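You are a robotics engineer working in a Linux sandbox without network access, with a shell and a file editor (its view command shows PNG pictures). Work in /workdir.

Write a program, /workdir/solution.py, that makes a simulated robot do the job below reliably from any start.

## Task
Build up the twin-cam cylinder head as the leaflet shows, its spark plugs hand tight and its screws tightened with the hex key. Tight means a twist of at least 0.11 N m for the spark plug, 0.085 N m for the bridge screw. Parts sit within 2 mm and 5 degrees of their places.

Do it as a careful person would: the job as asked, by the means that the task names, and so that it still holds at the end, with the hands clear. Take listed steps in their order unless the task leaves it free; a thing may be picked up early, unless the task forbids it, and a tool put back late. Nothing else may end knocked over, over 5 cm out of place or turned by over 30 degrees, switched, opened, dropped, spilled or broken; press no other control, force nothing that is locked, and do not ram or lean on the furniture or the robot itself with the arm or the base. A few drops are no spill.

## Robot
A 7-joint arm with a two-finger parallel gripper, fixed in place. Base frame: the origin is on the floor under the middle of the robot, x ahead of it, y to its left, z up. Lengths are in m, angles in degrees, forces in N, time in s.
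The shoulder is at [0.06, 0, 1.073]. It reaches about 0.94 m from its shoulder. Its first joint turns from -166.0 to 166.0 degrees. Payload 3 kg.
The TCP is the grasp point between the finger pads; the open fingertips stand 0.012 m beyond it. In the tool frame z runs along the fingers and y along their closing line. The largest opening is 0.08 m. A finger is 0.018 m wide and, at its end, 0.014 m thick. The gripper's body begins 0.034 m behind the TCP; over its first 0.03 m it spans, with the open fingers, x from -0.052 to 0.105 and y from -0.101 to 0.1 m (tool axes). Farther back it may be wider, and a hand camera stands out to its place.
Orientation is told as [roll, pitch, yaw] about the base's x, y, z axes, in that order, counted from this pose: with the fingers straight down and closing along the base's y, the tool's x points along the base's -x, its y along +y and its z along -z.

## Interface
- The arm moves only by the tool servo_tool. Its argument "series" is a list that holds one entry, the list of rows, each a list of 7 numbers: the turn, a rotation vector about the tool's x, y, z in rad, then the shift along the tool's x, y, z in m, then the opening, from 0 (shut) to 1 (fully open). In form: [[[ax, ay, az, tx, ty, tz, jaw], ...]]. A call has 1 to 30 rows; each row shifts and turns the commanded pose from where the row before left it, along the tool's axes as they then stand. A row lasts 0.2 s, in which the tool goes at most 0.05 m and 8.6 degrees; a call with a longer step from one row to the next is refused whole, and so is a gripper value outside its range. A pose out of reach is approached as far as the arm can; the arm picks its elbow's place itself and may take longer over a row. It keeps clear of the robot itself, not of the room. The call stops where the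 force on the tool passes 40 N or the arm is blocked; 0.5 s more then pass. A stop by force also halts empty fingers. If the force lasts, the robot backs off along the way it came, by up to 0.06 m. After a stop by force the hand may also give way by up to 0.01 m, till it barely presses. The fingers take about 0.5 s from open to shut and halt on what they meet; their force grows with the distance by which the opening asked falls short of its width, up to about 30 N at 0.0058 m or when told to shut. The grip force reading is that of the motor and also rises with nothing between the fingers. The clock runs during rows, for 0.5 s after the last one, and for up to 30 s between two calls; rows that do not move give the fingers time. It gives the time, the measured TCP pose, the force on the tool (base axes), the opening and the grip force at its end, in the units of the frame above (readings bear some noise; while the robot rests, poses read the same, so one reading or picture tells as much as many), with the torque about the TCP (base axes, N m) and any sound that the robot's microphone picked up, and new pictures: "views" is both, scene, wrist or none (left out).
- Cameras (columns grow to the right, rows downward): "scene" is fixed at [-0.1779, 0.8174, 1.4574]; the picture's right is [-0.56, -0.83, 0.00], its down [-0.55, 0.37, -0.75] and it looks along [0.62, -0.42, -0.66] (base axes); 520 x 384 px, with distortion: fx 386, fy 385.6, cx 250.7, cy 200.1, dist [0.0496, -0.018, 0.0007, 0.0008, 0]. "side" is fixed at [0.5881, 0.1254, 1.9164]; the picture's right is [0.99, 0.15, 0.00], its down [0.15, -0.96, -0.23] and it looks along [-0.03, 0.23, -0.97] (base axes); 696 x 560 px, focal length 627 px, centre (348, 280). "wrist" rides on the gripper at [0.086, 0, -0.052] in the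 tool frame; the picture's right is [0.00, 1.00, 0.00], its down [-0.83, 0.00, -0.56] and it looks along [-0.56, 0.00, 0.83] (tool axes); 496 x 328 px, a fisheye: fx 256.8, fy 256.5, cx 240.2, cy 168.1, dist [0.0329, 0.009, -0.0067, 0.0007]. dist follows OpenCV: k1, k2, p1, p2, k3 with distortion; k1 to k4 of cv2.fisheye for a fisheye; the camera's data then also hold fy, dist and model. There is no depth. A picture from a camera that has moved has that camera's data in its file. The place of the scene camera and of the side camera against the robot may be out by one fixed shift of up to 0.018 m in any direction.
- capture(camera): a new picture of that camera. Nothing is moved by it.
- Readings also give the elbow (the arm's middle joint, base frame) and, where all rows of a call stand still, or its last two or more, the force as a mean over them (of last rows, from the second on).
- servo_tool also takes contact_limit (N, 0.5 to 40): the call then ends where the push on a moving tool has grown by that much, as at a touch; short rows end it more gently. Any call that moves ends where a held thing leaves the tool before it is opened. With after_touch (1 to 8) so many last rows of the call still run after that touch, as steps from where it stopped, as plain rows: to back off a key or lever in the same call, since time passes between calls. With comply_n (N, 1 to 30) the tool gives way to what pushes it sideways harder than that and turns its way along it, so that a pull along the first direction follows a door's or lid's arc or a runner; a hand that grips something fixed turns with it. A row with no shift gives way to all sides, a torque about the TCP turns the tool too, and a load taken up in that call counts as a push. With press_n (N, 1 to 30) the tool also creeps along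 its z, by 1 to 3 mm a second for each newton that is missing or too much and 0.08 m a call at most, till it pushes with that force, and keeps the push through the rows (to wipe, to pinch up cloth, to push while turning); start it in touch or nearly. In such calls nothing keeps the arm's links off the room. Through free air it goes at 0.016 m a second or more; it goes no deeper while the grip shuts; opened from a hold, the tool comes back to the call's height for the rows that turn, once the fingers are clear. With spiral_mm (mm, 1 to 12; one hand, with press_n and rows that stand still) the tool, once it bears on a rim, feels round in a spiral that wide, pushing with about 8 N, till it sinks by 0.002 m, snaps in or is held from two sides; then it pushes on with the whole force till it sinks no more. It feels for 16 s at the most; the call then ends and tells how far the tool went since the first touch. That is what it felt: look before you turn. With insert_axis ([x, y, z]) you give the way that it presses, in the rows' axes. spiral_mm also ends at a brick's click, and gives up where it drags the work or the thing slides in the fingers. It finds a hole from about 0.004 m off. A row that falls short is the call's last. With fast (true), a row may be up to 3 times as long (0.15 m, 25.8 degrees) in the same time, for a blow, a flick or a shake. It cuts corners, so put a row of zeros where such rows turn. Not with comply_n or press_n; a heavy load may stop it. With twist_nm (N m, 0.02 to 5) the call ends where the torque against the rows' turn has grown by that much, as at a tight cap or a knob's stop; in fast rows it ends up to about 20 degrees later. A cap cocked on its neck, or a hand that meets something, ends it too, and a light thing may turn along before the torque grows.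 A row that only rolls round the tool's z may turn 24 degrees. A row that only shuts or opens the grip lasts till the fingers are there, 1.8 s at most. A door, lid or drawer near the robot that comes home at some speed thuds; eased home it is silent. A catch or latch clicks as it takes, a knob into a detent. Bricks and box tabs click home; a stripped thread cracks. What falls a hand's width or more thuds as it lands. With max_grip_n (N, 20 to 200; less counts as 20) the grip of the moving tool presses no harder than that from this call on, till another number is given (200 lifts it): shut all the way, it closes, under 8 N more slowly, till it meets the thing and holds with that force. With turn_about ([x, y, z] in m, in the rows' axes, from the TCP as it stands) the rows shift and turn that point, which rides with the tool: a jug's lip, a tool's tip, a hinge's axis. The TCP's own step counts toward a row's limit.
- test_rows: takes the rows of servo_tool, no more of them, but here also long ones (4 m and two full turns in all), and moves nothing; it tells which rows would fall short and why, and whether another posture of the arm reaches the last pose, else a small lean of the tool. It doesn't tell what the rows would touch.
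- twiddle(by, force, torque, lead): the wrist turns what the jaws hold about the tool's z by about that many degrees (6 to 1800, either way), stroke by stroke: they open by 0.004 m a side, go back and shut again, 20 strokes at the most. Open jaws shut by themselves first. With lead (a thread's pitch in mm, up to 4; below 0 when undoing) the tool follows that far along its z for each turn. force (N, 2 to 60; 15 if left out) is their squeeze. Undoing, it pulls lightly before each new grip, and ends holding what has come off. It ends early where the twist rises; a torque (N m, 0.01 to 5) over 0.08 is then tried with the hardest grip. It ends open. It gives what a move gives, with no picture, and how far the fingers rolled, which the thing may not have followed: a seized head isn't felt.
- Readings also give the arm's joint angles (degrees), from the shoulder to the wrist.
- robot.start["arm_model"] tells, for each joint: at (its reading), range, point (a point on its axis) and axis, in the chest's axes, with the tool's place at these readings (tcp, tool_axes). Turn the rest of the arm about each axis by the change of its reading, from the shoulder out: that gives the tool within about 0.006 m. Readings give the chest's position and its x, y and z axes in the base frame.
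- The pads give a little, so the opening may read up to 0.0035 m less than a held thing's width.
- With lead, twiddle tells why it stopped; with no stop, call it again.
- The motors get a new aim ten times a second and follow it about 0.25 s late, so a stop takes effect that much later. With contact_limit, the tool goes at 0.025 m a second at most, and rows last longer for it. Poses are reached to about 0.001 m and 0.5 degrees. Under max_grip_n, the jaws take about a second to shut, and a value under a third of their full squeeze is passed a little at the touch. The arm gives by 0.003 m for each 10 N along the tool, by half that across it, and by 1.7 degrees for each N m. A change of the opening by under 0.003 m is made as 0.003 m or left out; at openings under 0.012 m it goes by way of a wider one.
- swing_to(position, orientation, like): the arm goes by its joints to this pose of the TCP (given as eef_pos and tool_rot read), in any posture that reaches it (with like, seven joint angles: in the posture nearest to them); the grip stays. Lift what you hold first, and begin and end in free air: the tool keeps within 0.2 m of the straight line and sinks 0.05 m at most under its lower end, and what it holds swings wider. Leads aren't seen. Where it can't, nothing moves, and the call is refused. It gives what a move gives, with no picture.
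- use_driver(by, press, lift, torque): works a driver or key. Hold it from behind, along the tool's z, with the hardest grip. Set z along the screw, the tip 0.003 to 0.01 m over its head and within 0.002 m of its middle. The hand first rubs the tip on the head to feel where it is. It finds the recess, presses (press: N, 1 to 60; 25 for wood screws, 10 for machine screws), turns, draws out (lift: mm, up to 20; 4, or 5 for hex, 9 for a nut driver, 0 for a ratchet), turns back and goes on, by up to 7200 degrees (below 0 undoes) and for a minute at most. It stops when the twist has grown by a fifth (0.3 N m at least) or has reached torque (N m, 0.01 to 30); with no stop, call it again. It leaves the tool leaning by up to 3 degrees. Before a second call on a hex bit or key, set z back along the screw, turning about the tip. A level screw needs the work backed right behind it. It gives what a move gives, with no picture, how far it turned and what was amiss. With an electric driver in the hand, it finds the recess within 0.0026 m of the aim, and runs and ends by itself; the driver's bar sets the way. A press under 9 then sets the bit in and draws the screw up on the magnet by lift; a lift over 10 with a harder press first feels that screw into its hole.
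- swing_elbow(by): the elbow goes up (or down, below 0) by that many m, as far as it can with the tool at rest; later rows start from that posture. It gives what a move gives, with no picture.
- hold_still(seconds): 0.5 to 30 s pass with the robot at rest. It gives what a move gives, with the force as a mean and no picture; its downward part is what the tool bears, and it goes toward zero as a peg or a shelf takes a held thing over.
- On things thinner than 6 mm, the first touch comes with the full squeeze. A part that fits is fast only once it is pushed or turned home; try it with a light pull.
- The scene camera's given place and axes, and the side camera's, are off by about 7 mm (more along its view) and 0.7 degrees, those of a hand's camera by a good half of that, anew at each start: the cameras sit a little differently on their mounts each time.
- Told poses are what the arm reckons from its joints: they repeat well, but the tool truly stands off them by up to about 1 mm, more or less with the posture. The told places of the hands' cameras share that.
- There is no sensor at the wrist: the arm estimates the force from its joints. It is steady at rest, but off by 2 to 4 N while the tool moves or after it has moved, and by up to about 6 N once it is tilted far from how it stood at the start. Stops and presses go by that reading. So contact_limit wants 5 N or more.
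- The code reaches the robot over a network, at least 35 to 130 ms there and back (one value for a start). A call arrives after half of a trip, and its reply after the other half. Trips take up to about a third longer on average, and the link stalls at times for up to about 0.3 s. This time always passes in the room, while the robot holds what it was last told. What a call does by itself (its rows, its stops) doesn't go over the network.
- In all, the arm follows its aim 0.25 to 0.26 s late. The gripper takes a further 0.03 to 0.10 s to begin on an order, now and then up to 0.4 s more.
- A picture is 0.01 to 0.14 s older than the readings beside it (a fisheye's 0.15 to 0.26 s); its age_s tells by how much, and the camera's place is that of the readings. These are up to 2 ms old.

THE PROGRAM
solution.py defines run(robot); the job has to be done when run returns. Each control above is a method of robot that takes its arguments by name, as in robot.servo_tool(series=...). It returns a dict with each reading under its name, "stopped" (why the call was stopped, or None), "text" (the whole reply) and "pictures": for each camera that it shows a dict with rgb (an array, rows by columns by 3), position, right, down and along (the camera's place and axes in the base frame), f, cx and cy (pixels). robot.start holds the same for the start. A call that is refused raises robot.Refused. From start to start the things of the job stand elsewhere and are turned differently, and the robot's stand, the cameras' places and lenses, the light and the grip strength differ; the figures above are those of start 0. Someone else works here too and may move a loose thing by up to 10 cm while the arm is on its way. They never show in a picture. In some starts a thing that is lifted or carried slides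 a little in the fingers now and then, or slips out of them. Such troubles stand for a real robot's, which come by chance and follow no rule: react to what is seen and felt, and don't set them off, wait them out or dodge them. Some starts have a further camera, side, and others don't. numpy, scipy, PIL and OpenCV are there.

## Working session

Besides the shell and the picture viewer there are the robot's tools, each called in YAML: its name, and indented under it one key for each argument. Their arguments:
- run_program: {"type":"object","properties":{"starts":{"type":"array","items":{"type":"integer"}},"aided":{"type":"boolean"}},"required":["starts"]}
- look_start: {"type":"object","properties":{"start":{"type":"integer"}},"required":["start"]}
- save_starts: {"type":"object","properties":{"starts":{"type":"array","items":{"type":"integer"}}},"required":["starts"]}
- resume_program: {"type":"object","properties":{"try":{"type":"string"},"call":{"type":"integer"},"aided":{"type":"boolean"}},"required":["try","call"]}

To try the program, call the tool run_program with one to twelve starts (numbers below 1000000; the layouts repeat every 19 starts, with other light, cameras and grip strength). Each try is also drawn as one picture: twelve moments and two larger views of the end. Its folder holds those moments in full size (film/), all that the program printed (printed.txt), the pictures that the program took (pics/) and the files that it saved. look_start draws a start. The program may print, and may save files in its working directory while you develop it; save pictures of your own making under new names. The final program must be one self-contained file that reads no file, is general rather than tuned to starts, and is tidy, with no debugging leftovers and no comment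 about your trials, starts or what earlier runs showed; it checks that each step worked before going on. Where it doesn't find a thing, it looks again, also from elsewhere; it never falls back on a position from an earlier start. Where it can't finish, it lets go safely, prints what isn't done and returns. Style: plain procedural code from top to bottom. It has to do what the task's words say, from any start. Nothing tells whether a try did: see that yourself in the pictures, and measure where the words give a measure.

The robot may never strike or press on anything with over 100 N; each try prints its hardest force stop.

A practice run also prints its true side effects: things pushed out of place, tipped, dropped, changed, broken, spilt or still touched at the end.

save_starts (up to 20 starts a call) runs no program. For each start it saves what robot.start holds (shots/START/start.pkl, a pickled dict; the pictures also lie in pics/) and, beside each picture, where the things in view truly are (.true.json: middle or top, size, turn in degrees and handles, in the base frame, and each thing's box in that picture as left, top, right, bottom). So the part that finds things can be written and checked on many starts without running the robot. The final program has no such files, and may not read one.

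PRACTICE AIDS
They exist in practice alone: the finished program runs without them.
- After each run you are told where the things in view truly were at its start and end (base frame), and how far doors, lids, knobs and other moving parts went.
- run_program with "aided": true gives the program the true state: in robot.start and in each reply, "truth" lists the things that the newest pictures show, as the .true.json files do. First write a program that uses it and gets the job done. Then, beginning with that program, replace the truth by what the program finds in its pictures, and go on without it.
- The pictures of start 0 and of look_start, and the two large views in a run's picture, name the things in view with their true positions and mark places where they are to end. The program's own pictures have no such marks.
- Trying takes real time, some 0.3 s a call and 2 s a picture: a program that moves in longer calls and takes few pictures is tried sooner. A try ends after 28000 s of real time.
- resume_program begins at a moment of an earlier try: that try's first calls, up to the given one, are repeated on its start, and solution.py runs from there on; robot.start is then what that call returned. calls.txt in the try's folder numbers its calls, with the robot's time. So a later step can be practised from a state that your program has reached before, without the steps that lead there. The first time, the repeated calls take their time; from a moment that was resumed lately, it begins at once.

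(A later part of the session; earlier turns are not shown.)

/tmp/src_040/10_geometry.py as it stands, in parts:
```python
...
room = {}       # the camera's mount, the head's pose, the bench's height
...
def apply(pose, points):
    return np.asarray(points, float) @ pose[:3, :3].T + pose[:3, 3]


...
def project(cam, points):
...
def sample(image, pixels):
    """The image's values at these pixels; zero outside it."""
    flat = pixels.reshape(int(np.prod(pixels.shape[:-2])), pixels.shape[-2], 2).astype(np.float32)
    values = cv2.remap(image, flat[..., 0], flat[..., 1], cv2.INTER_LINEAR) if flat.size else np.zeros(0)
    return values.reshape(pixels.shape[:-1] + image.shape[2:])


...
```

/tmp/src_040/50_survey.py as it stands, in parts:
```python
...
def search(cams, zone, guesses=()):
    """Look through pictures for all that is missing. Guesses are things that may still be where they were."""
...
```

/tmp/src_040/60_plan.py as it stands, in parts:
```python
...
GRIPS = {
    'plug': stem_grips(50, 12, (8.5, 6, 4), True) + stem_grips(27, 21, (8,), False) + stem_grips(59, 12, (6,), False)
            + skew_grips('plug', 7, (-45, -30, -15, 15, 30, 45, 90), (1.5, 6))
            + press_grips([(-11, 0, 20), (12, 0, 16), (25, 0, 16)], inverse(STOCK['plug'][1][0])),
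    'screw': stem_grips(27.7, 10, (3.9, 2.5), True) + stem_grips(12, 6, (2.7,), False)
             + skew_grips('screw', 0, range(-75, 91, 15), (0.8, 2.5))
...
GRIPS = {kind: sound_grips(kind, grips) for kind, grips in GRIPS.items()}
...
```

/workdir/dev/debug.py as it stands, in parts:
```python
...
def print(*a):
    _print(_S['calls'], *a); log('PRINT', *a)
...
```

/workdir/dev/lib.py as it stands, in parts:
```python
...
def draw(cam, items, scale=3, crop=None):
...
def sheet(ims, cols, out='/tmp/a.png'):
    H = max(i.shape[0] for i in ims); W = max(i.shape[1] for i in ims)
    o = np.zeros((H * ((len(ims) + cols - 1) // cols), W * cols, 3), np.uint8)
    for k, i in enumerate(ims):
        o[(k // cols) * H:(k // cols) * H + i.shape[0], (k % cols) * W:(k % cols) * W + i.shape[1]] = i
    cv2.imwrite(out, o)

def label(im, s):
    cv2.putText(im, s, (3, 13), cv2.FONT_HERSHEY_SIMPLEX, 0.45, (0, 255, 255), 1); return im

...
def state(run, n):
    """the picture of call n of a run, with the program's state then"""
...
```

```bash
cd /workdir; W=230 dev/lg 040_start220 570 612 'refit\|forget\|look_round\|recover\|search -> \|plan_drag\|find_again' | head -40; sed -n '583,600p' runs/040_start220/all.txt | sed 's/rot \[[^]]*\]//; s/  */ /g' | cut -c1-420
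```

```text
 570 1564 sits -> True 
 570 1564 tighten_screw screw<-88.0 -64.0 20.7|0 0 1> 135
 570 1564 hold_key screw<-88.0 -64.0 20.7|0 0 1>
 570 1564 best_pick -> {cost=0.05002 thing=key<386.2 48.4 30.5|0 0.01 1> number=0 tool=<386.2 48.5 33.5|0 -0.01 -1> way=} 
 570 1564 approach key<386.2 48.4 30.5|0 0.01 1> <386.2 48.5 33.5|0 -0.01 -1> 0.0235 
 575 1577 lower -> 0.0007307 <386.1 48.8 34.4|0 -0.01 -1> off [ 0.5 -0. 0.7]
 576 1578 grasp -> None grip(use 0 w 16) n0 open 16.4
 579 1587 gauge -> 0.0004755 cam579 held-nominal [0.3 0. 0.4]
 585 1649 * use_driver <-88.5 -63.9 159.1|0 0 -1> turned: 0.0 | stopped: the bit has found no recess
 586 1652 tighten_screw -> False 
 586 1652 tighten_screw screw<-88.0 64.0 20.7|0 0 1> 135
 586 1652 hold_key screw<-88.0 64.0 20.7|0 0 1>
 588 1656 gauge -> 0.002071 cam588 held-nominal [ 0.4 -0.1 3.3]
 594 1726 * use_driver <-87.9 63.8 166.4|0 -0.01 -1> turned: 582.0
 595 1783 * use_driver <-88.4 62.3 168.0|0 -0.01 -1> turned: 565.0
 596 1843 * use_driver <-89.0 62.6 170.3|0.01 -0.01 -1> turned: 303.0
 597 1871 * use_driver <-88.6 59.7 173.2|0.01 -0.01 -1> turned: 263.0 | stopped: it turns freely and follows no thread
 598 1875 tighten_screw -> False 
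 598 1875 tighten_screw screw<88.0 -64.0 20.7|0 0 1> 135
 598 1875 hold_key screw<88.0 -64.0 20.7|0 0 1>
 599 1878 * servo_tool <-7.6 -4.8 200.2|0.01 -0.01 -1> heard: thud | stopped in row 11: the held thing left the tool; the commanded pose is now the measured one
 599 1878 PRINT Trying again: the key has slipped out of the fingers
583 servo_tool 1593.6 <-89.0 -63.3 163.3|-0.00 0.00 -1.00> F [ 0.9 0.5 -0.5] T [0.18, 0.17, -0.11] open 16.4 g 29.3 J [ 12 9 37 123 -7 50 -130] {} 3 
584 servo_tool 1594.7 <-88.3 -63.7 163.6|-0.00 0.00 -1.00> F [ 0.7 0.4 -0.7] T [0.23, 0.09, -0.23] open 16.4 g 29.0 J [ 12 9 37 123 -7 50 -130] {} 3 
585 use_driver 1648.7 <-88.5 -63.9 159.1|0.00 0.00 -1.00> F [2. 0.9 5.3] T [0.12, 0.18, 0.05] open 16.4 g 28.7 J [ 15 9 34 124 -7 49 -129] {'by': 3600, 'press': 10, 'lift': 5, 'torque': 0.25} turned: 0.0 | stopped: the bit has found no recess
586 servo_tool 1652.2 <-87.7 -64.2 174.8|0.00 0.00 -1.00> F [ 1.9 -0.1 -1.4] T [0.29, 0.28, -0.11] open 16.4 g 29.4 J [ 14 7 35 123 -6 51 -132] {} 15 
587 servo_tool 1655.2 <-89.1 92.2 188.9|0.00 0.00 -1.00> F [ 1.8 0.5 -1.1] T [0.31, 0.22, -0.23] open 16.4 g 29.2 J [ 29 34 24 81 -14 67 -82] {} 10 
588 servo_tool 1656.2 <-89.0 92.1 189.0|0.00 0.00 -1.00> F [ 1.8 0.5 -1.1] T [0.3, 0.21, -0.23] open 16.4 g 29.0 J [ 29 34 24 81 -14 67 -82] {'views': 'wrist'} 2 
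589 servo_tool 1659.2 <-87.9 64.0 176.6|-0.00 0.00 -1.00> F [ 2.9 1.1 -1.1] T [0.06, 0.39, -0.19] open 16.4 g 29.0 J [ 21 31 32 91 -18 63 -125] {} 10 
590 servo_tool 1660.3 <-88.3 64.5 165.9|0.01 -0.00 -1.00> F [ 2.2 0.7 -0.8] T [0.37, 0.29, -0.14] open 16.4 g 29.0 J [ 22 32 32 91 -19 62 -124] {} 3 
591 servo_tool 1661.7 <-87.8 64.5 166.1|-0.00 -0.00 -1.00> F [ 0.7 0.3 -0.3] T [0.3, 0.12, -0.12] open 16.4 g 28.7 J [ 21 32 32 91 -18 62 -124] {} 4 
592 servo_tool 1662.8 <-88.1 63.5 166.1|-0.00 -0.00 -1.00> F [1.8 0.2 0. ] T [0.26, 0.23, -0.09] open 16.4 g 28.9 J [ 21 32 32 92 -18 62 -124] {} 3 
593 servo_tool 1664.0 <-87.8 64.2 166.0|-0.00 -0.00 -1.00> F [ 1.4 -0.1 -0.9] T [0.31, 0.13, -0.15] open 16.4 g 29.0 J [ 21 32 32 92 -18 62 -124] {} 3 
594 use_driver 1726.1 <-87.9 63.8 166.4|-0.00 -0.01 -1.00> F [ 1.5 0.2 -0.5] T [0.35, 0.21, -0.01] open 16.4 g 28.9 J [48 28 -1 92 1 61 94] {'by': 3600, 'press': 10, 'lift': 5, 'torque': 0.25} turned: 582.0
595 use_driver 1783.3 <-88.4 62.3 168.0|-0.00 -0.01 -1.00> F [ 2.3 -0.7 -0.5] T [0.47, 0.17, -0.33] open 16.4 g 29.3 J [47 28 0 92 0 61 94] {'by': 3600, 'press': 10, 'lift': 5, 'torque': 0.25} turned: 565.0
596 use_driver 1842.7 <-89.0 62.6 170.3|0.01 -0.01 -1.00> F [0.3 0.1 0. ] T [0.18, -0.08, -0.09] open 16.0 g 28.8 J [47 28 1 92 -1 61 94] {'by': 3600, 'press': 10, 'lift': 5, 'torque': 0.25} turned: 303.0
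597 use_driver 1871.1 <-88.6 59.7 173.2|0.01 -0.01 -1.00> F [ 0.4 1.2 -1.1] T [0.04, -0.15, -0.13] open 16.0 g 28.8 J [46 27 2 92 -2 62 89] {'by': 3600, 'press': 10, 'lift': 5, 'torque': 0.25} turned: 263.0 | stopped: it turns freely and follows no thread
598 servo_tool 1874.7 <-89.3 59.7 192.3|0.01 -0.01 -1.00> F [0.4 1.1 0. ] T [0.35, 0.02, -0.18] open 16.0 g 28.7 J [46 26 2 91 -2 64 87] {} 15 
599 servo_tool 1877.7 <-7.6 -4.8 200.2|0.01 -0.01 -1.00> F [ 1.1 -0.6 -0.1] T [0.32, 0.04, -0.15] open 0.0 g 22.1 J [ 33 14 8 107 -3 59 21] {} 27 heard: thud | stopped in row 11: the held thing left the tool; the commanded pose is now the measured one
600 servo_tool 1879.1 <-7.3 -4.5 200.1|0.01 -0.01 -1.00> F [ 1.4 -0.1 0.1] T [0.26, 0.04, -0.16] open 24.2 g 0.1 J [ 33 14 8 107 -3 59 21] {} 3 heard: thud
```

```bash
cd /workdir; grep -h "use_driver" runs/0[34]*/all.txt | sed 's/.*torque.: 0.25} *//' | sed 's/[0-9.-]\+/N/g' | cut -c1-170 | sort | uniq -c | sort -rn | head -20
```

```text
    357 turned: N
    152 turned: N | stopped: the twist has grown
     35 turned: N | stopped: the bit has found no recess
      2 stopped: force passed its limit at N N (the readings are from after the stop); the commanded pose is now the measured one | turned: N
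      1 turned: N | stopped: the work gives way under the push
      1 turned: N | stopped: the bit has slid off the head
      1 turned: N | stopped: the bit has left its recess
      1 turned: N | stopped: it turns freely and follows no thread
```

```bash
cd /workdir; cat > dev/t305.py <<'E'
import glob,re,sys
for f in sorted(glob.glob('/workdir/runs/0[34]*/log.txt')):
    L=open(f).read(); i=L.find('tighten_screw')
    if i<0: continue
    out=[]
    for l in L[i:].split('\n'):
        if 'gauge ->' in l: out.append('g(%s)'%','.join('%.0f'%float(x) for x in re.search(r'held-nominal \[(.*)\]',l)[1].split()))
        elif '* use_driver' in l:
            z=float(re.search(r'<\S+ \S+ (\S+)\|',l)[1]); out.append('%.0f'%z+('T' if 'twist' in l else 'N' if 'no recess' in l else '!' if 'stopped' in l else ''))
        elif 'grasp ->' in l: out.append('GRASP')
        elif 'PRINT Try' in l: out.append('['+l.split('again: ')[1][:22]+']')
    print(f.split('/')[-2][4:].replace('start',''),' '.join(out).replace('-0','0').replace('g(0,0,0)','g'))
E
python3 dev/t305.py
```

```text
39 GRASP g(-2,0,3) GRASP g(0,0,-2) 156 154 147T g(-1,0,-3) 157 154 146T g(0,0,-4) 156 154 146T g(0,0,-4) 155 154 151 145T g(0,0,-4) [the key has not stayed] GRASP g(-1,0,3)
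40 GRASP g(1,0,-1) 161 156 148T g(1,0,-1) 158 156 148T g(1,0,-2) 157 155 147T g(1,0,-2) 157 154 147T g(1,0,-3)
42 GRASP g(1,0,-1) 158 155 147T g(0,0,-2) 156N g(1,0,-3) 156N g(1,0,-3) 157 155 152 145T g(1,0,-5) 155 152N g(1,0,-6) 153 152 150 149 143T g(1,0,-7) g(1,0,-7) GRASP g(0,0,-2) 156N g(0,0,-2) 158 155 147T g(0,0,-3)
48 GRASP g GRASP g(-1,0,-1) 158 155 148T g(0,0,-1) 157 155 147T g(-1,0,-2) 157 151N g(-1,0,-3) 156 154 153 152N g(0,0,-5) g(0,0,-5) GRASP g(1,0,-2) 157 155 147T g(2,0,-2) 149 134! g(2,0,-4) 152 146T g(3,0,-4) GRASP g(0,0,2)
50 GRASP g(1,0,-1) GRASP g(1,0,-1) 159 156 149T g(1,0,-1) 158 156 154 148T g(1,0,-2) 158 155 147T g(1,0,-2) 155 154 147T g(1,0,-3) GRASP g(0,0,-2)
51 GRASP g(1,0,-2) 158 154 147T g(2,0,-2) 158 155 153 147T g(2,0,-3) 157N g(2,0,-3) 156 154 146T g(2,0,-4) 156 153 146T g(2,0,-4) [the stand is not where] g(2,0,-4)
52 GRASP g 154 159 150T g 161 158 156 150T g 159 158 150T g 159N g 159 157 152! g 150T g
57 GRASP g(0,0,-1) 158 156 148T g(0,0,-2) 158 156 153 147T g(0,0,-3) 156 154 146T g(0,0,-4) 156 153 152 145T g(1,0,-5) GRASP g(0,0,-1)
60 GRASP g 154 158 150T g 156! g 160 159 150T g 159 157 150T g 160 157 150T g
62 GRASP g(1,0,0) 159 157 148T g(1,0,-2) 158 156 148T g(2,0,-2) 156 154 147T g(2,0,-3) 156 154 146T g(2,0,-4)
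65 GRASP g(1,0,-1) 158 155 148T g(1,0,-2) 157 154 152 147T g(1,0,-3) 156 154 152 146T g(1,0,-4) 157 153 145T g(1,0,-5)
44 GRASP g(1,0,-2) 158 156 148T g(1,0,-2) 157 155 147T g(2,0,-3) 157 154 146T g(2,0,-4) 157 154 146T g(2,0,-4)
45 GRASP g(0,0,-1) 160 156 153 148T g(-1,0,-2) 156 155 146T g(0,0,-3) 155N g(0,0,-4) 156 154 151 145T g(0,0,-5) 155 152 144T g(0,0,-6) GRASP
53 GRASP g(0,0,-2) GRASP g(0,0,-1) 158 156 148T g(0,0,-2) 156 154 147T g(0,0,-3) 157 154 147T g(1,0,-4) 156 154 146T g(1,0,-4) GRASP g(1,0,-1) GRASP
55 GRASP g 160N g(-1,0,1) 159 157 150T g(0,0,1) 163 160 152T g(-1,0,8) g(0,0,7) GRASP g(0,0,-2) 156 154 148T g(0,0,-2) 158 155 147T g(1,0,-3)
56 GRASP g(-2,0,1) [the block is not where] g(-2,0,1) [the key has not stayed] GRASP g 158 155 148T g(0,0,-1) 157 155 147T g(0,0,-2) 157 154 147T g(1,0,-2) 157 156 147T g(1,0,-3) GRASP g(-1,0,0)
59 GRASP g(1,0,0) 159 157 149T g(2,0,-1) 158 156 148T g(1,0,-2) 158 155 148T g(2,0,-2) 157 156 152 147T g(2,0,-3)
66 GRASP g(1,0,0) [the key has not stayed] GRASP g(1,0,-2) 157 156 148T g(1,0,-2) 157 155 147T g(1,0,-3) 156 154 146T g(1,0,-4) 155 152 146T g(1,0,-4) [the key has not stayed] GRASP g(1,0,0) GRASP
68 GRASP g(0,0,-1) 157N g(0,0,-1) 158 156 154 147T g(0,0,-2) 158 155 154 153 147T g(0,0,-3) 156N g(0,0,-3) 156 154 146T g(0,0,-4) g(0,0,-4) GRASP g(0,0,-2) 158 156 148T g(0,0,-2)
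76 GRASP g(0,0,-1) 158 155 148T g(0,0,-2) 157 153 146T g(1,0,-3) 157 154 146T g(1,0,-4) 155 152 144T g(1,0,-6) GRASP g(1,0,-1)
84 GRASP g(1,0,-2) 158 156 154 148T g(1,0,-2) 158N g(1,0,-2) 157 155 148T g(1,0,-3) 157N g(1,0,-3) 157 154 147T g(1,0,-4) 157 153 146T g(1,0,-4) GRASP
100 GRASP g(1,0,0) 159 157 148T g(1,0,-1) 158 156 148T g(1,0,-2) 157 156 147T g(1,0,-3) 156 153 146T g(1,0,-4) GRASP
101 GRASP g(0,0,-1) 158 157 148T g(0,0,-1) 157N g(1,0,-2) 160 157 155 147T g(1,0,-3) 157 155 146T g(1,0,-4) 155 154 146T g(1,0,-4)
103 GRASP g(2,0,-2) 159 156 154 148T g(2,0,-3) 157 154 147T g(1,0,-3) 156 155 146T g(2,0,-4) 156N g(2,0,-4) 155 152 146T g(2,0,-5)
104 GRASP g(1,0,0) GRASP g 159 157 149T g(1,0,-1) 159 156 148T g(1,0,-2) 157 154 147T g(1,0,-3) 156 153 146T g(1,0,-4) GRASP g(1,0,0)
108 GRASP g(0,0,-1) 158N g(1,0,-2) 158 154 148T g(1,0,-2) 158 156 148T g(1,0,-3) 157 154 147T g(1,0,-4) 156 154 146T g(1,0,-4)
111 GRASP g(-1,0,1) GRASP g(1,0,0) 160 157 148T g(1,0,-2) 157N g(1,0,-2) 158 155 147T g(1,0,-3) 155 153 145T g(1,0,-5) 154 151 149 143T g(1,0,-7) GRASP g(-1,0,0)
112 GRASP g 160 157 150T g 160 158 156 150T g 160 159 158 156 150T g 159N g 159N g 159 156 150T g
95 GRASP g(2,0,-1) 157N g(2,0,-1) 157 154 152 146T g(2,0,-3) 155N g(3,0,-4) 156N g(3,0,-4) 154 151 144T g(2,0,-6) 154 152 150 143T g(3,0,-7) g(3,0,-7) GRASP g(0,0,-1) 158N g(0,0,-1) 156 148N g(0,0,-4) g(0,0,-4) GRASP g 158 140! g(1,0,-2) 152 151N g(1,0,-4) g(2,0,-4) GRASP g(0,0,-1) 152N g(0,0,-2) 155 144! g(0,0,-4) 154 151 144T g(0,0,-6) GRASP g
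96 GRASP g(-3,0,4) GRASP g(1,0,-1) 162 151N g(2,0,-2) 157N g(2,0,-3) 157 155 146T g(2,0,-4) 155 153 144T g(2,0,-6) 152N g(2,0,-6) 154 151 149 143T g(2,0,-7) g(2,0,-7) GRASP g(1,0,-1) 157 154 148T g(1,0,-2) GRASP g(0,0,-1)
97 GRASP g 159 156 149T g(0,0,-1) 159 156 148T g(0,0,-2) 158 156 155 147T g(1,0,-3) 158 156 154 147T g(1,0,-4)
212 GRASP g(0,0,-1) 158 156 148T g(0,0,-2) 159 156 148T g(0,0,-2) 157 155 147T g(0,0,-3) 148N g(0,0,-3) 157 156 154 147T g(0,0,-4)
213 GRASP g(1,0,-1) 159 155 148T g(1,0,-2) 159 155 147T g(1,0,-2) 157 155 147T g(1,0,-3) 155 152 146T g(2,0,-4)
214 GRASP g(0,0,-1) 159 157 154 148T g(0,0,-3) 157 154 146T g(1,0,-4) 157 154 145T g(0,0,-4) 154N g(1,0,-5) 160 154N g(1,0,-5) 153 150 143T g(1,0,-7)
216 GRASP g(1,0,-2) 159 158 157 154 147T g(1,0,-2) 159 155 154 147T g(1,0,-3) 157 154 146T g(1,0,-4) 156 154 145T g(1,0,-5)
218 GRASP g(0,0,-1) [the key has not stayed] GRASP g(1,0,0) 159 158 149T g(1,0,0) 159N g(1,0,0) 160 157 149T g(1,0,0) 159 157 155 149T g(1,0,0) 159 157 150T g(1,0,1) GRASP g(1,0,-1)
219 
220 GRASP g 159N g(0,0,3) 166 168 170 173! [the key has slipped ou]
221 GRASP g(-1,0,-1) GRASP g(1,0,-2) 157 155 147T g(1,0,-3) 156 153 146T g(1,0,-4) 156 154 145T g(1,0,-4) 155 152 150 144T g(1,0,-5) GRASP g(-1,0,-1)
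223 GRASP g(1,0,-2) 158 154 147T g(1,0,-3) 156 154 152 146T g(1,0,-4) 155 153 152 152 144T g(0,0,-6) 154 152 144T g(1,0,-7)
```

```bash
cd /workdir/dev; export OMP_NUM_THREADS=1 OPENBLAS_NUM_THREADS=1; cat > t306.py <<'E'
from lib import *
ims=[]
for run,a,spot in [('040_start219/',527,(-0.04,-0.172,-0.05)),('040_start220/',600,(0.086,0.2,-0.03))]:
    cs=sorted(int(f[-8:-4]) for f in glob.glob('/workdir/runs/%sc[0-9]*.pkl'%run)); cs=[c for c in cs if c>a]
    L=[]
    for n in cs:
        c=state(run,n); p=apply(room['head'],spot); px=project(c,p)
        if 40<px[0]<456 and 40<px[1]<290 and sample(c['clear'],px[None,None])[0,0]>0.9: L.append((np.linalg.norm(c['pose'][:3,3]-p),n,c,p))
    print([(l[1],round(l[0],2)) for l in L])
    for d,n,c,p in sorted(L,key=lambda l:l[0])[:4]:
        ims.append(label(draw(c,[(p[None],(0,255,0))],2,(480,420)),run+str(n)))
sheet(ims,4)
E
python3 t306.py
```

```text
[(530, np.float64(0.22)), (532, np.float64(0.2)), (534, np.float64(0.19)), (536, np.float64(0.27)), (538, np.float64(0.29)), (540, np.float64(0.28)), (542, np.float64(0.26)), (545, np.float64(0.15)), (556, np.float64(0.27)), (558, np.float64(0.31)), (573, np.float64(0.27)), (575, np.float64(0.31)), (590, np.float64(0.27)), (592, np.float64(0.31)), (607, np.float64(0.27)), (612, np.float64(0.31)), (621, np.float64(0.26)), (651, np.float64(0.3)), (659, np.float64(0.34)), (663, np.float64(0.32)), (673, np.float64(0.25)), (681, np.float64(0.3)), (683, np.float64(0.3)), (685, np.float64(0.35)), (688, np.float64(0.27)), (794, np.float64(0.46)), (805, np.float64(0.28)), (813, np.float64(0.28)), (826, np.float64(0.44)), (845, np.float64(0.46)), (871, np.float64(0.27)), (873, np.float64(0.24)), (875, np.float64(0.32)), (908, np.float64(0.23)), (910, np.float64(0.26)), (926, np.float64(0.28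)), (957, np.float64(0.27)), (959, np.float64(0.24)), (961, np.float64(0.32)), (995, np.float64(0.24)), (997, np.float64(0.26)), (1014, np.float64(0.28)), (1041, np.float64(0.41)), (1043, np.float64(0.34)), (1045, np.float64(0.32)), (1049, np.float64(0.29)), (1052, np.float64(0.34)), (1055, np.float64(0.27))]
[(602, np.float64(0.42)), (613, np.float64(0.32)), (615, np.float64(0.25)), (634, np.float64(0.4)), (646, np.float64(0.25)), (648, np.float64(0.25)), (698, np.float64(0.26)), (700, np.float64(0.2)), (702, np.float64(0.25)), (725, np.float64(0.4)), (737, np.float64(0.25)), (739, np.float64(0.25)), (788, np.float64(0.26)), (790, np.float64(0.2)), (792, np.float64(0.25)), (800, np.float64(0.27)), (806, np.float64(0.38))]
```

View /tmp/a.png

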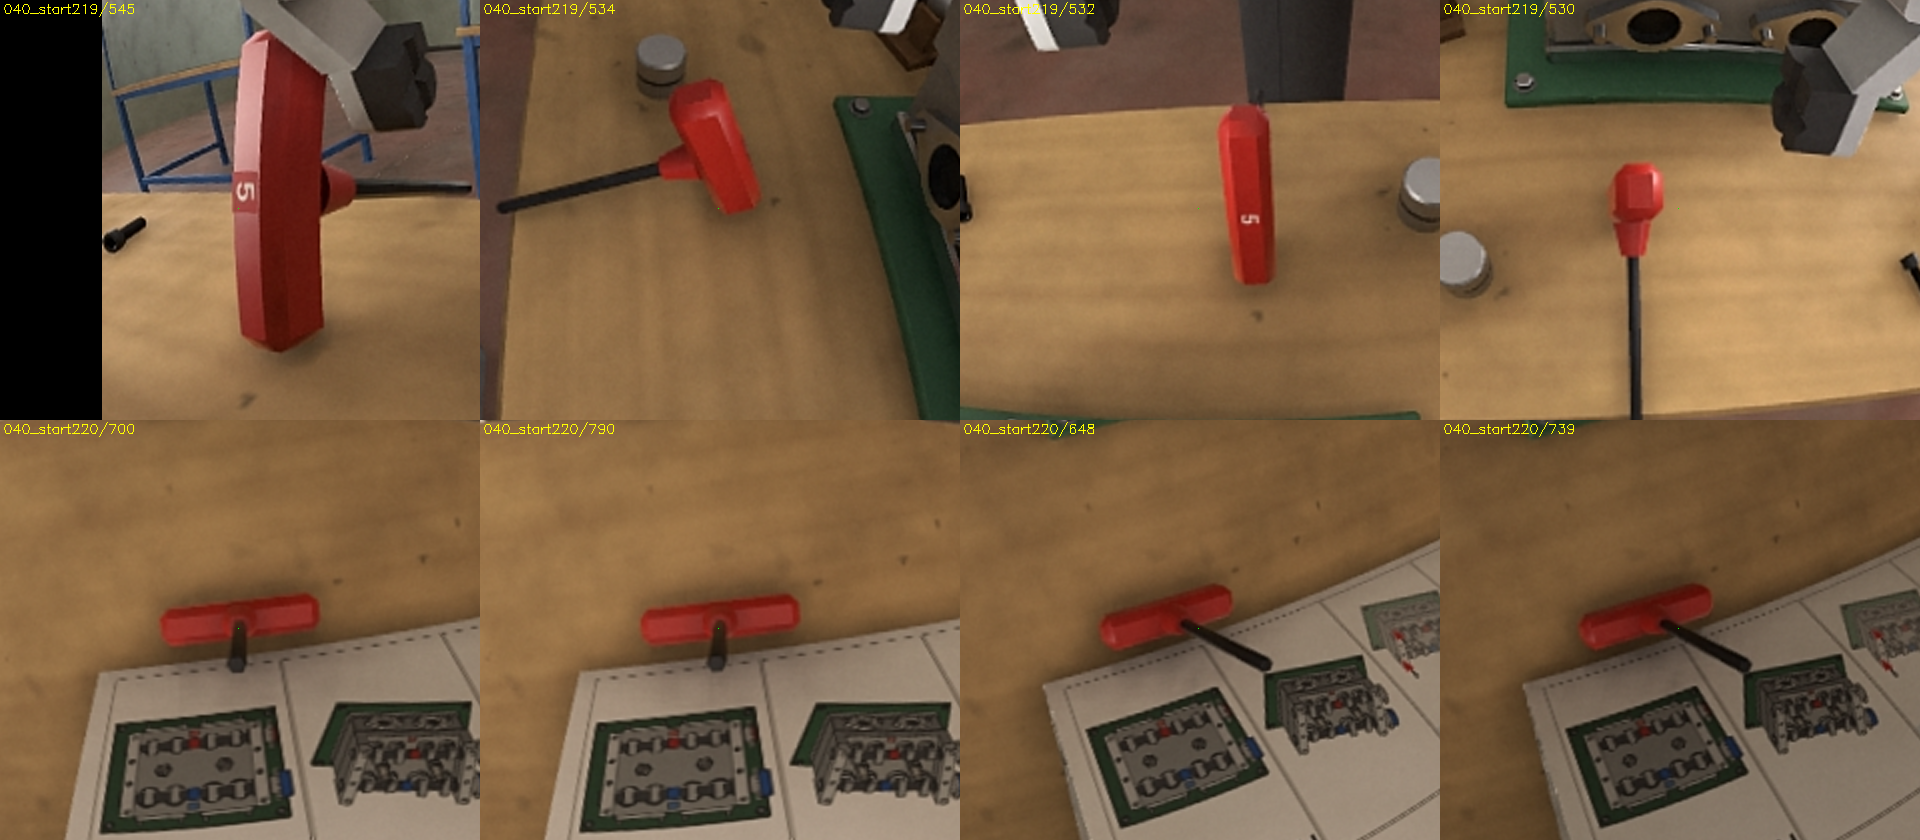

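```bash
cd /workdir; cat > dev/t307.py <<'E'
import glob,re,sys
n=0
for f in sorted(glob.glob('/workdir/runs/0[34]*/log.txt')):
    L=open(f).read().split('\n'); n+=1; out=[]
    held=None
    for i,l in enumerate(L):
        m=re.search(r'approach (\w+( \w+)?)<',l)
        if m: held=m[1]
        if 'left the tool' in l and '* ' in l:
            p=re.search(r'<(\S+) (\S+) (\S+)\|',l)
            nxt=[k for k in L[i:i+400] if 'FOUND '+held in k][:1]
            q=re.search(r'<(\S+) (\S+) (\S+)\|(.*?)>',nxt[0]) if nxt else None
            print(f.split('/')[-2],l.split()[0],held,'SPIRAL' if 'first touch' in l else '',[round(float(x)) for x in p.groups()],'->',(nxt[0].split()[0],[round(float(x)) for x in q.groups()[:3]],q[4]) if q else None)
print(n)
E
python3 dev/t307.py
```

```text
030_start42 77 plug  [-382, -103, -19] -> ('84', [-419, 1, -72], '-0.81 -0.59 0.00')
030_start42 663 screw  [-267, -77, -10] -> ('670', [-274, -80, -79], '-0.97 0.23 0.10')
030_start48 372 bridge  [208, 56, 10] -> ('379', [239, 52, -82], '0.00 -0.00 1.00')
030_start49 503 screw  [-81, -73, 64] -> ('542', [-410, -146, -79], '-0.01 0.99 0.10')
030_start49 562 screw  [-94, -75, 71] -> ('569', [12, -165, -79], '0.52 0.85 0.10')
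030_start49 604 screw SPIRAL [-101, -59, 62] -> ('611', [-38, -178, -79], '0.08 0.99 0.10')
030_start49 642 screw  [-79, -73, 63] -> ('651', [-233, -55, -71], '-0.40 0.91 0.07')
030_start49 719 screw SPIRAL [-78, -77, 60] -> ('736', [-144, -94, -79], '-0.42 0.90 0.10')
030_start62 210 large tappet  [-163, -13, 30] -> ('217', [-175, -81, -67], '0.24 0.97 -0.00')
030_start62 351 small tappet  [67, -57, 84] -> ('358', [100, -219, -69], '-0.89 0.46 0.00')
030_start62 527 bridge  [340, -63, -40] -> ('534', [342, -62, -82], '0.00 -0.00 1.00')
031_start45 442 bridge  [110, 88, 81] -> ('457', [101, 218, -82], '-0.00 -0.00 1.00')
031_start54 60 plug  [178, 110, 19] -> ('67', [237, 109, -72], '-0.97 -0.22 0.00')
031_start54 91 plug  [-287, -152, -40] -> ('98', [-244, -129, -72], '-0.83 -0.56 0.00')
031_start54 220 large tappet  [-310, -67, -9] -> ('227', [-371, -157, -82], '0.00 -0.00 1.00')
031_start54 508 screw  [18, -86, 81] -> ('516', [45, -101, -79], '1.00 0.03 0.05')
031_start54 679 key  [399, 34, 75] -> None
031_start55 191 large tappet  [-282, -210, -30] -> ('198', [-282, -214, -82], '0.00 0.00 1.00')
031_start55 206 large tappet  [-284, -215, -28] -> ('213', [-283, -217, -82], '0.00 -0.00 1.00')
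031_start55 270 small tappet  [-127, -85, 72] -> ('285', [-203, -64, -82], '0.00 -0.00 1.00')
031_start56 264 small tappet  [-337, -177, -22] -> ('271', [-373, -206, -82], '0.00 0.00 1.00')
031_start61 318 large tappet  [-141, -148, 27] -> ('325', [-155, -177, -82], '0.00 0.00 1.00')
031_start61 420 small tappet  [-158, -40, 26] -> ('427', [-228, -77, -69], '0.91 0.41 0.00')
032_start100 487 screw  [-104, -149, -27] -> ('495', [-79, -165, -79], '0.29 0.95 0.10')
032_start100 591 screw  [-191, -114, -19] -> ('598', [-186, -126, -79], '0.30 -0.95 0.10')
032_start97 205 large tappet  [-390, -62, -18] -> ('212', [-437, -91, -82], '-0.00 -0.00 1.00')
032_start98 195 large tappet  [-369, -81, -12] -> ('202', [-385, -113, -82], '0.00 -0.00 1.00')
032_start98 528 screw  [-378, -124, -35] -> ('536', [-362, -133, -80], '-0.87 0.48 0.10')
032_start98 580 key  [397, 82, 78] -> ('595', [398, 82, 31], '0.00 -0.00 1.00')
032_start99 190 plug  [47, -1, 91] -> None
038_start208 773 key  [339, 8, 40] -> ('780', [349, 11, -73], '-0.08 1.00 -0.00')
040_start215 608 screw SPIRAL [-72, 69, 62] -> ('615', [-144, 126, -80], '-0.99 -0.08 0.10')
040_start215 800 screw SPIRAL [92, -71, 63] -> ('862', [369, 183, -79], '0.11 -0.99 0.10')
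040_start216 82 plug  [266, 209, 2] -> ('90', [338, 227, -72], '0.27 0.96 -0.00')
040_start216 460 bridge  [154, 122, -39] -> ('467', [153, 124, -82], '0.00 0.00 1.00')
040_start217 337 small tappet  [-197, -106, 14] -> ('344', [-170, -119, -69], '-1.00 -0.06 0.00')
040_start217 514 inlet cam  [-273, 3, 39] -> ('521', [-240, 37, -43], '0.97 -0.22 0.10')
040_start217 542 inlet cam  [-228, 28, -4] -> ('549', [-234, 60, -45], '-0.97 0.17 0.16')
040_start217 617 inlet cam  [-251, 30, -7] -> ('625', [-247, 48, -46], '0.10 -0.99 0.06')
040_start217 690 inlet cam  [-197, 46, 30] -> None
040_start219 155 large tappet  [-29, -104, 47] -> ('163', [-22, -106, -82], '-0.00 -0.00 1.00')
040_start219 228 small tappet  [-200, -223, -31] -> ('235', [-202, -223, -82], '0.00 0.00 1.00')
040_start219 319 small tappet  [-166, -121, 15] -> ('326', [-136, -86, -58], '-0.00 0.00 -1.00')
040_start219 527 key  [-84, -201, 62] -> None
040_start219 716 bridge  [152, 106, -41] -> ('723', [152, 105, -82], '0.00 0.00 1.00')
040_start219 821 screw  [-354, -119, -21] -> ('829', [-280, -125, -80], '0.29 -0.95 0.10')
040_start220 599 key  [-8, -5, 200] -> None
040_start221 87 plug  [127, 12, -32] -> ('95', [172, 21, -73], '-0.97 -0.23 0.12')
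040_start222 486 screw  [-187, 54, 104] -> ('494', [-254, 98, -79], '-0.95 0.31 0.10')
54
```

```bash
cd /workdir; W=150 dev/lg 040_start222 410 900 'refit\|best_pick\|look_round\|recover\|search -> \|find_again\|gauge\|lower ->' | head -90; grep FOUND runs/040_start222/log.txt | head -26 | grep screw
```

```text
 411 1187 press_home -> 0.0005742 
 411 1187 forget bridge<88.0 -0.0 22.5|0 0 1>
 411 1187 install screw <-88.0 -64.0 20.7|0 0 1> 0.009 0.0108
 411 1187 approach screw<46.8 -148.5 -79.3|0.96 -0.25 0.10> <74.4 -155.7 -65.3|-0.61 0.16 -0.78> 0.017 
 417 1200 grasp -> None grip(use 0 w 10) n2 open 8.6
 418 1201 insert <-77.7 -67.7 59.5|-0.66 0.24 -0.71> 0.0108
 424 1232 * servo_tool <-81.7 -63.4 55.8|-0.68 0.21 -0.70> the tool went since the first touch: [0.0006, 0.0052, -0.0025]
 427 1236 sits -> False 
 433 1254 second_look -> False 
 433 1254 approach screw<-88.1 -65.0 36.9|0.15 0.15 0.98> <-91.2 -68.1 67.2|0.60 0.60 -0.53> 0.017 
 435 1273 approach -> False 
 435 1273 approach screw<-91.3 -71.0 36.9|0.15 0.15 0.98> <-94.3 -74.0 67.2|0.60 0.60 -0.53> 0.017 
 443 1305 forget screw<-91.3 -71.0 36.9|0.15 0.15 0.98>
 451 1326 approach -> False 
 451 1326 approach screw<483.8 -132.0 -79.3|-0.98 0.16 0.10> <457.4 -127.7 -68.4|-0.10 0.02 -0.99> 0.017 
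 457 1360 grasp -> None grip(use 1 w 10) n9 open 8.6
 469 1394 forget screw<-293.2 112.1 -79.1|0.86 0.49 0.11>
 469 1394 FOUND screw<-294.2 112.9 -79.5|0.87 0.48 0.10> 
 477 1419 approach screw<-294.2 112.9 -79.5|0.87 0.48 0.10> <-269.1 126.6 -65.3|-0.55 -0.30 -0.78> 0.017 
 484 1442 grasp -> None grip(use 0 w 10) n2 open 8.6
 485 1443 insert <-77.7 -67.7 59.5|-0.66 0.24 -0.71> 0.0108
 486 1446 * servo_tool <-186.7 54.5 104.1|-0.62 -0.16 -0.77> heard: thud | stopped in row 12: the held thing left the tool; the commanded pose is now 
 486 1446 PRINT Trying again: the screw has slipped out of the fingers
 494 1470 forget screw<-203.3 37.2 -89.2|0.35 0.81 0.47>
 494 1470 FOUND screw<-253.9 97.6 -79.4|-0.95 0.31 0.10> 
 509 1518 second_look -> False 
 509 1518 approach screw<-253.9 97.6 -79.4|-0.95 0.31 0.10> <-281.1 106.4 -65.3|0.60 -0.19 -0.78> 0.017 
 515 1531 grasp -> None grip(use 0 w 10) n2 open 8.6
 516 1532 insert <-79.6 -71.0 59.5|-0.54 0.45 -0.71> 0.0108
 526 1551 sits -> False 
 532 1569 second_look -> True 
 532 1569 forget screw<-89.1 -63.5 21.5|0.03 -0.02 1>
 532 1569 install screw <-88.0 64.0 20.7|0 0 1> 0.009 0.0108
 538 1585 second_look -> False 
 538 1585 approach screw<-1.9 87.3 -79.3|-0.38 0.92 0.10> <-12.1 114.4 -66.2|0.03 -0.59 -0.81> 0.02 
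 544 1613 grasp -> None grip(use 1 w 13) n368 open 8.6
 555 1641 forget screw<-264.4 119.9 -78.7|-0.99 0 0.11>
 555 1641 FOUND screw<-263.3 111.1 -79.4|-0.94 0.33 0.10> 
 563 1666 FOUND screw<-298.6 116.8 -79.3|0.99 0.03 0.10> 
 563 1666 approach screw<-263.3 111.1 -79.4|-0.94 0.33 0.10> <-287.3 119.6 -66.1|-0.41 0.15 -0.90> 0.017 
 569 1696 grasp -> None grip(use 1 w 10) n10 open 8.6
 580 1725 forget screw<-382.0 -152.1 -79.4|-0.49 -0.86 0.11>
 580 1725 FOUND screw<-381.7 -150.7 -79.4|-0.50 -0.86 0.10> 
 580 1725 approach screw<-381.7 -150.7 -79.4|-0.50 -0.86 0.10> <-396.1 -175.4 -65.3|0.32 0.54 -0.78> 0.017 
 586 1737 grasp -> None grip(use 0 w 10) n2 open 8.6
 587 1738 insert <-82.5 73.5 59.5|-0.35 -0.61 -0.71> 0.0108
 595 1754 sits -> True 
 595 1754 forget screw<-89.1 62.0 21.2|0 0 1>
 595 1754 install screw <88.0 -64.0 20.7|0 0 1> 0.009 0.0108
 595 1754 approach screw<-298.6 116.8 -79.3|0.99 0.03 0.10> <-270.4 117.5 -65.2|-0.48 -0.01 -0.87> 0.017 
 605 1786 forget screw<-298.6 116.8 -79.3|0.99 0.03 0.10>
 613 1803 approach -> False 
 613 1803 plan_drag -> {cost=inf} 
 613 1803 rake screw ..
 613 1803 plan_stroke -> {gain=0.2551 thing=screw<-15.6 121.5 -81.5|0.37 -0.91 0.19> tools=[<-17.0 101.3 22.3|0 0 -1> <15.9 120.3 22.3|0 0 -1>] step=<
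 613 1803 approach key<393.7 -24.4 30.2|-0.01 0.01 1> <393.7 -24.4 33.2|0.01 -0.01 -1> 0.0235 
 620 1847 grasp -> None grip(use 0 w 16) n0 open 16.8
 623 1854 plan_stroke -> {gain=0.255 thing=screw<-15.6 121.5 -81.5|0.37 -0.91 0.19> tools=[<-17.5 100.5 21.1|0 0.01 -1> <15.4 119.5 21.1|0 0.01 -1>] s
 635 1898 forget screw<14.2 138.8 -81.5|0.37 -0.91 0.19>
 640 1914 * swing_to <-73.6 -1.0 257.7|-0.01 0.56 -0.83> 
 646 1923 take_stock [[-0.17 0.27 ..] [-0.02 0.35 [0.42 0.25 -0.25 -0.42]] [0.12 0.27 ..]]
 683 2007 FOUND screw<308.2 -3.5 -79.3|-0.53 -0.84 0.10> 
 683 2007 put_aside
 683 2007 stow <179.8 -144.9 32.1|0 0 -1>
 683 2007 insert <179.8 -144.9 32.1|0 0 -1> 0.011 block<274.8 -144.8 -81.9|0 0 1>
 694 2050 * servo_tool <177.5 -144.7 42.5|0.02 0.01 -1> the tool went since the first touch: [-0.003, 0.0012, -0.0122] | stopped in row 8: it sank and
 703 2074 approach screw<308.2 -3.5 -79.3|-0.53 -0.84 0.10> <293.8 -26.1 -68.4|-0.06 -0.09 -0.99> 0.017 
 710 2106 grasp -> None grip(use 1 w 10) n8 open 8.6
 721 2137 forget screw<-263.6 120.5 -79.0|-0.99 0 0.10>
 721 2137 FOUND screw<-264.0 120.4 -79.5|-0.99 0.02 0.10> 
 730 2162 approach screw<-264.0 120.4 -79.5|-0.99 0.02 0.10> <-292.5 121.1 -65.3|0.63 -0.01 -0.78> 0.017 
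 736 2181 grasp -> None grip(use 0 w 10) n2 open 8.6
 737 2182 insert <98.8 -65.9 59.5|-0.70 0.12 -0.71> 0.0108
 744 2197 sits -> True 
 744 2197 forget screw<86.4 -63.8 21.2|0 0 1>
 744 2197 install screw <88.0 64.0 20.7|0 0 1> 0.009 0.0108
 750 2213 second_look -> False 
 750 2213 take_stock [[-0.17 0.27 ..] [-0.02 0.35 [0.42 0.25 -0.25 -0.42]] [0.12 0.27 ..]]
 787 2293 take_stock [[-0.24 0.22 ..] [-0.06 0.22 ..] [0.17 0.22 ..]]
 839 2426 PRINT Stopped: no screw is to be found
 839 2426 return_key
 839 2426 approach key<174.5 -153.8 28.0|-0.05 -0.09 0.99> <174.4 -154.0 31.0|0.05 0.09 -0.99> 0.0235 
 845 2452 grasp -> None grip(use 0 w 16) n1 open 17.2
 846 2453 stow <393.6 -24.2 33.1|0 0 -1>
 846 2453 insert <393.6 -24.2 33.1|0 0 -1> 0.03 stand<393.7 -24.3 -81.9|0 0 1>
 855 2488 * servo_tool <393.9 -24.1 32.5|0 -0.01 -1> the tool went since the first touch: [0.0004, -0.0005, -0.0007]
 871 2535 second_look -> True 
 881 2576 second_look -> True 
 884 2596 roll_back exhaust cam<0.0 -43.0 22.5|0 -0.07 1> <0.0 -43.0 22.5|0 0 1>
 884 2596 approach exhaust cam<0.0 -43.0 22.5|0 -0.07 1> <-4.0 -43.5 25.5|0 0.18 -0.98> 0.0246
  53   114      FOUND screw<-1.9 87.3 -79.3|-0.38 0.92 0.10> 
  53   114      FOUND screw<46.8 -148.5 -79.3|0.96 -0.25 0.10> 
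  53   114      FOUND screw<483.8 -132.0 -79.3|-0.98 0.16 0.10> 
  53   114      FOUND screw<-15.6 121.5 -81.5|0.37 -0.91 0.19> 
 469  1394              FOUND screw<-294.2 112.9 -79.5|0.87 0.48 0.10> 
 494  1470            FOUND screw<-253.9 97.6 -79.4|-0.95 0.31 0.10> 
```

```bash
cd /workdir/dev; export OMP_NUM_THREADS=1 OPENBLAS_NUM_THREADS=1; cat > t308.py <<'E'
from lib import *
ims=[]
run='040_start222/'
cs=sorted(int(f[-8:-4]) for f in glob.glob('/workdir/runs/%sc[0-9]*.pkl'%run))
for n in [c for c in cs if 426<=c<=451]+[c for c in cs if 865<c<884][:4]:
    c=state(run,n); ims.append(label(draw(c,[],1),str(n)))
sheet(ims[:16],4); print(len(ims))
E
python3 t308.py
```

```text
17
```

View /tmp/a.png

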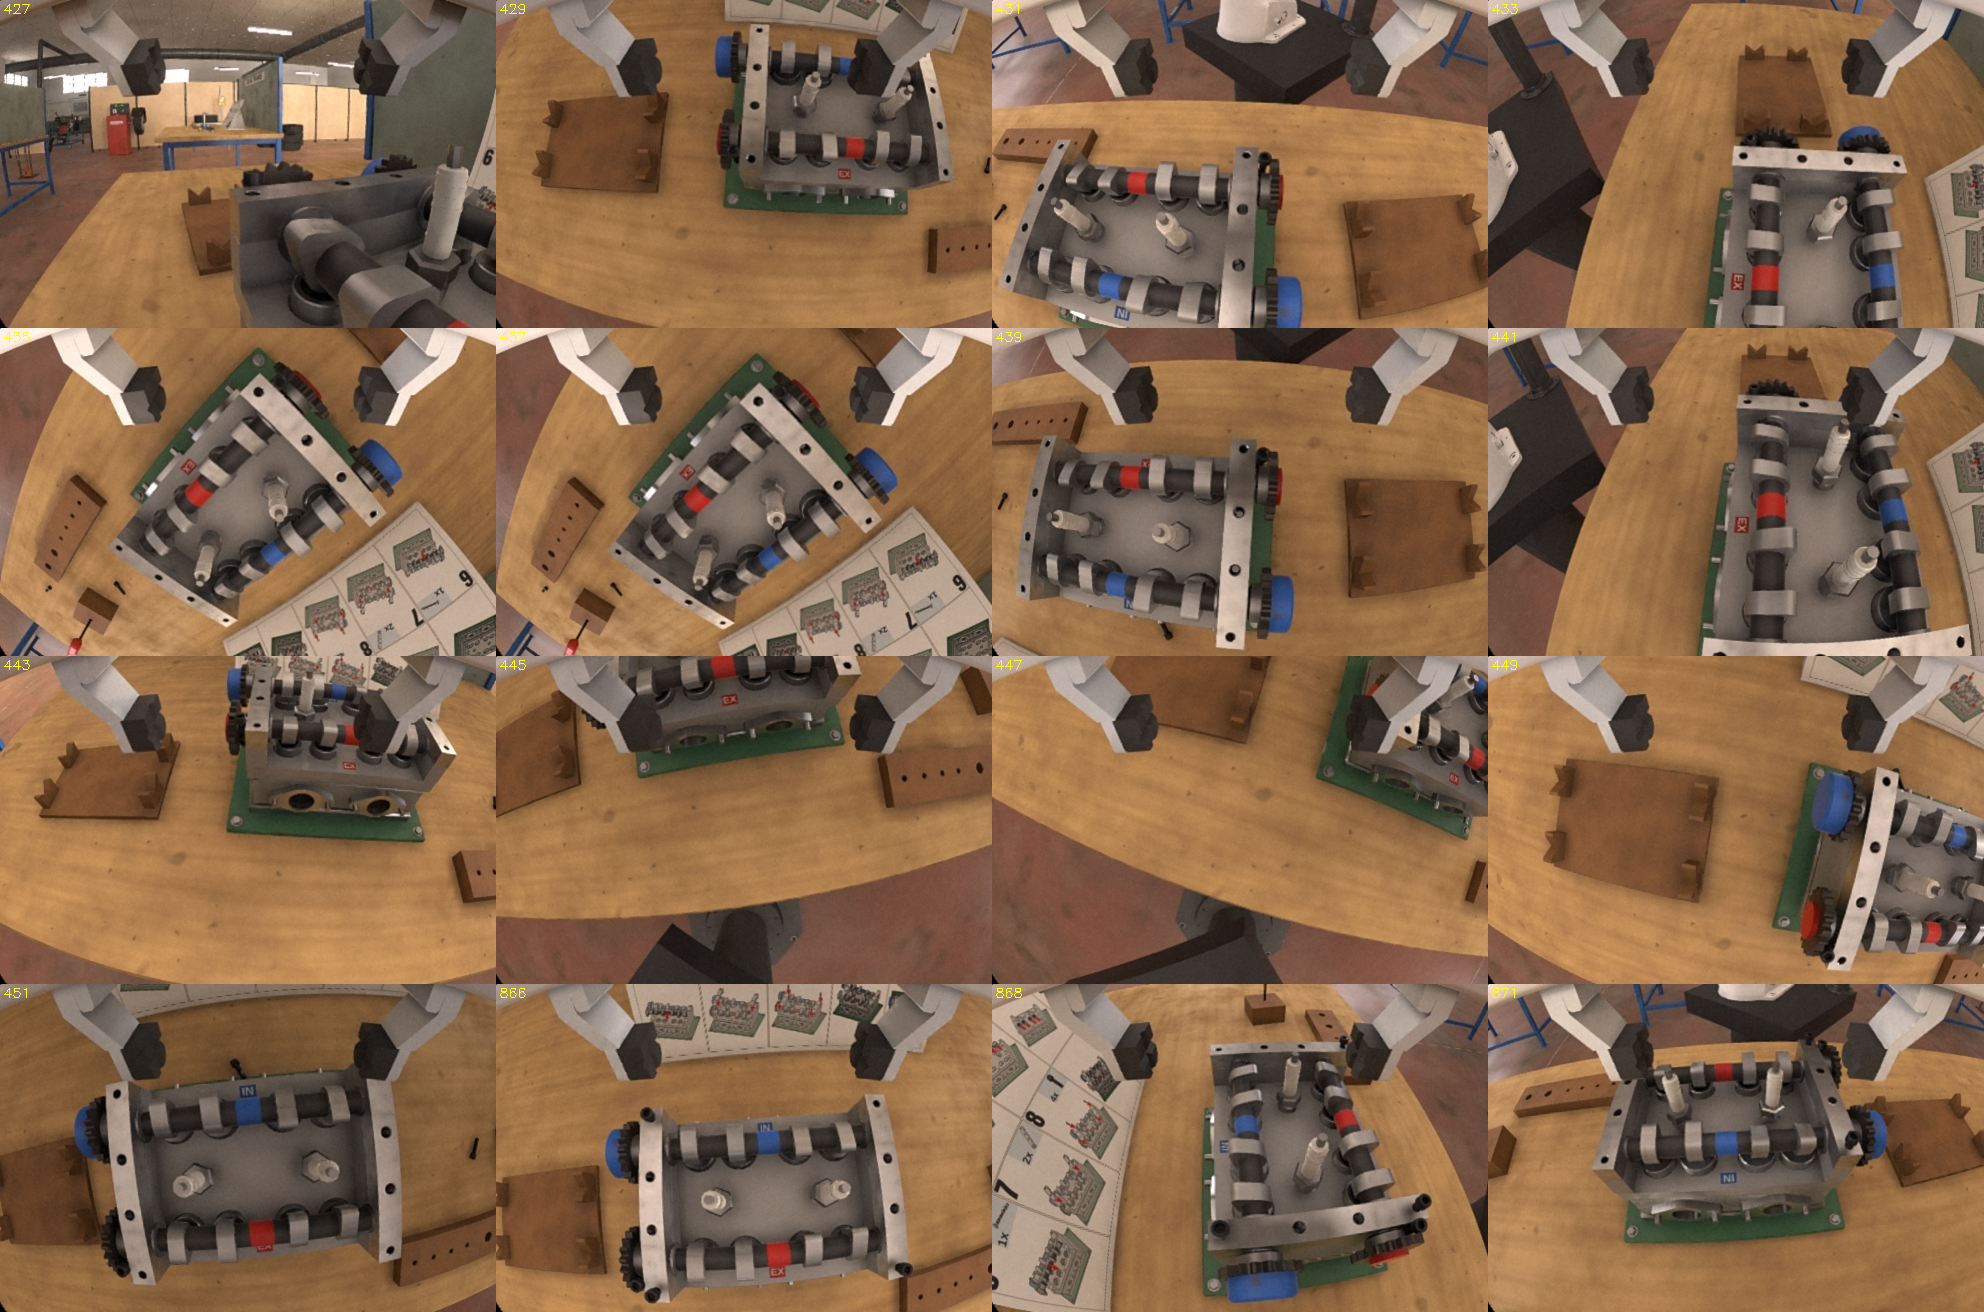

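```bash
cd /workdir/dev; export OMP_NUM_THREADS=1 OPENBLAS_NUM_THREADS=1; cat ed.py; cat > t309.py <<'E'
from lib import *
for k,ns in (('inlet cam',(1750,1765,1762,1766,1767)),):
    for n in ns:
        g=GRIPS[k][n]; print(k,n,g['width'],g['use'],np.round(g['pose'][:3,2],2),np.round(g['pose'][:3,3]*1000,1))
print(len(GRIPS['key']))
E
python3 t309.py; grep -h -B4 "grasp.*use 1 w 61" ../runs/03*/log.txt | grep -o "approach [a-z]* cam\|n1[0-9]* open"
```

```text
def sub(f,a,b,n=1):
    import glob
    f=glob.glob('/workdir/src/'+f+'*')[0]
    s=open(f).read(); assert s.count(a)>=1,(f,a)
    assert n==0 or s.count(a)==1,('many',f,a)
    open(f,'w').write(s.replace(a,b))
def cut(f,a,b,new=''):
    """replace from a up to (not including) b; b None = end"""
    import glob
    f=glob.glob('/workdir/src/'+f+'*')[0]
    s=open(f).read(); i=s.index(a); j=len(s) if b is None else s.index(b,i+1)
    open(f,'w').write(s[:i]+new+s[j:])
inlet cam 1750 0.061399999999999996 1 [ 0.   -0.64 -0.77] [ 0.  13.7 16.3]
inlet cam 1765 0.061399999999999996 1 [ 0.    0.5  -0.87] [  0.  -10.6  18.4]
inlet cam 1762 0.061399999999999996 1 [ 0.    0.34 -0.94] [ 0.  -7.3 20. ]
inlet cam 1766 0.061399999999999996 1 [ 0.    0.64 -0.77] [  0.  -13.7  16.3]
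inlet cam 1767 0.061399999999999996 1 [ 0.    0.64 -0.77] [  0.  -13.7  16.3]
580
approach inlet cam
n1750 open
approach inlet cam
n1765 open
approach inlet cam
n1750 open
```

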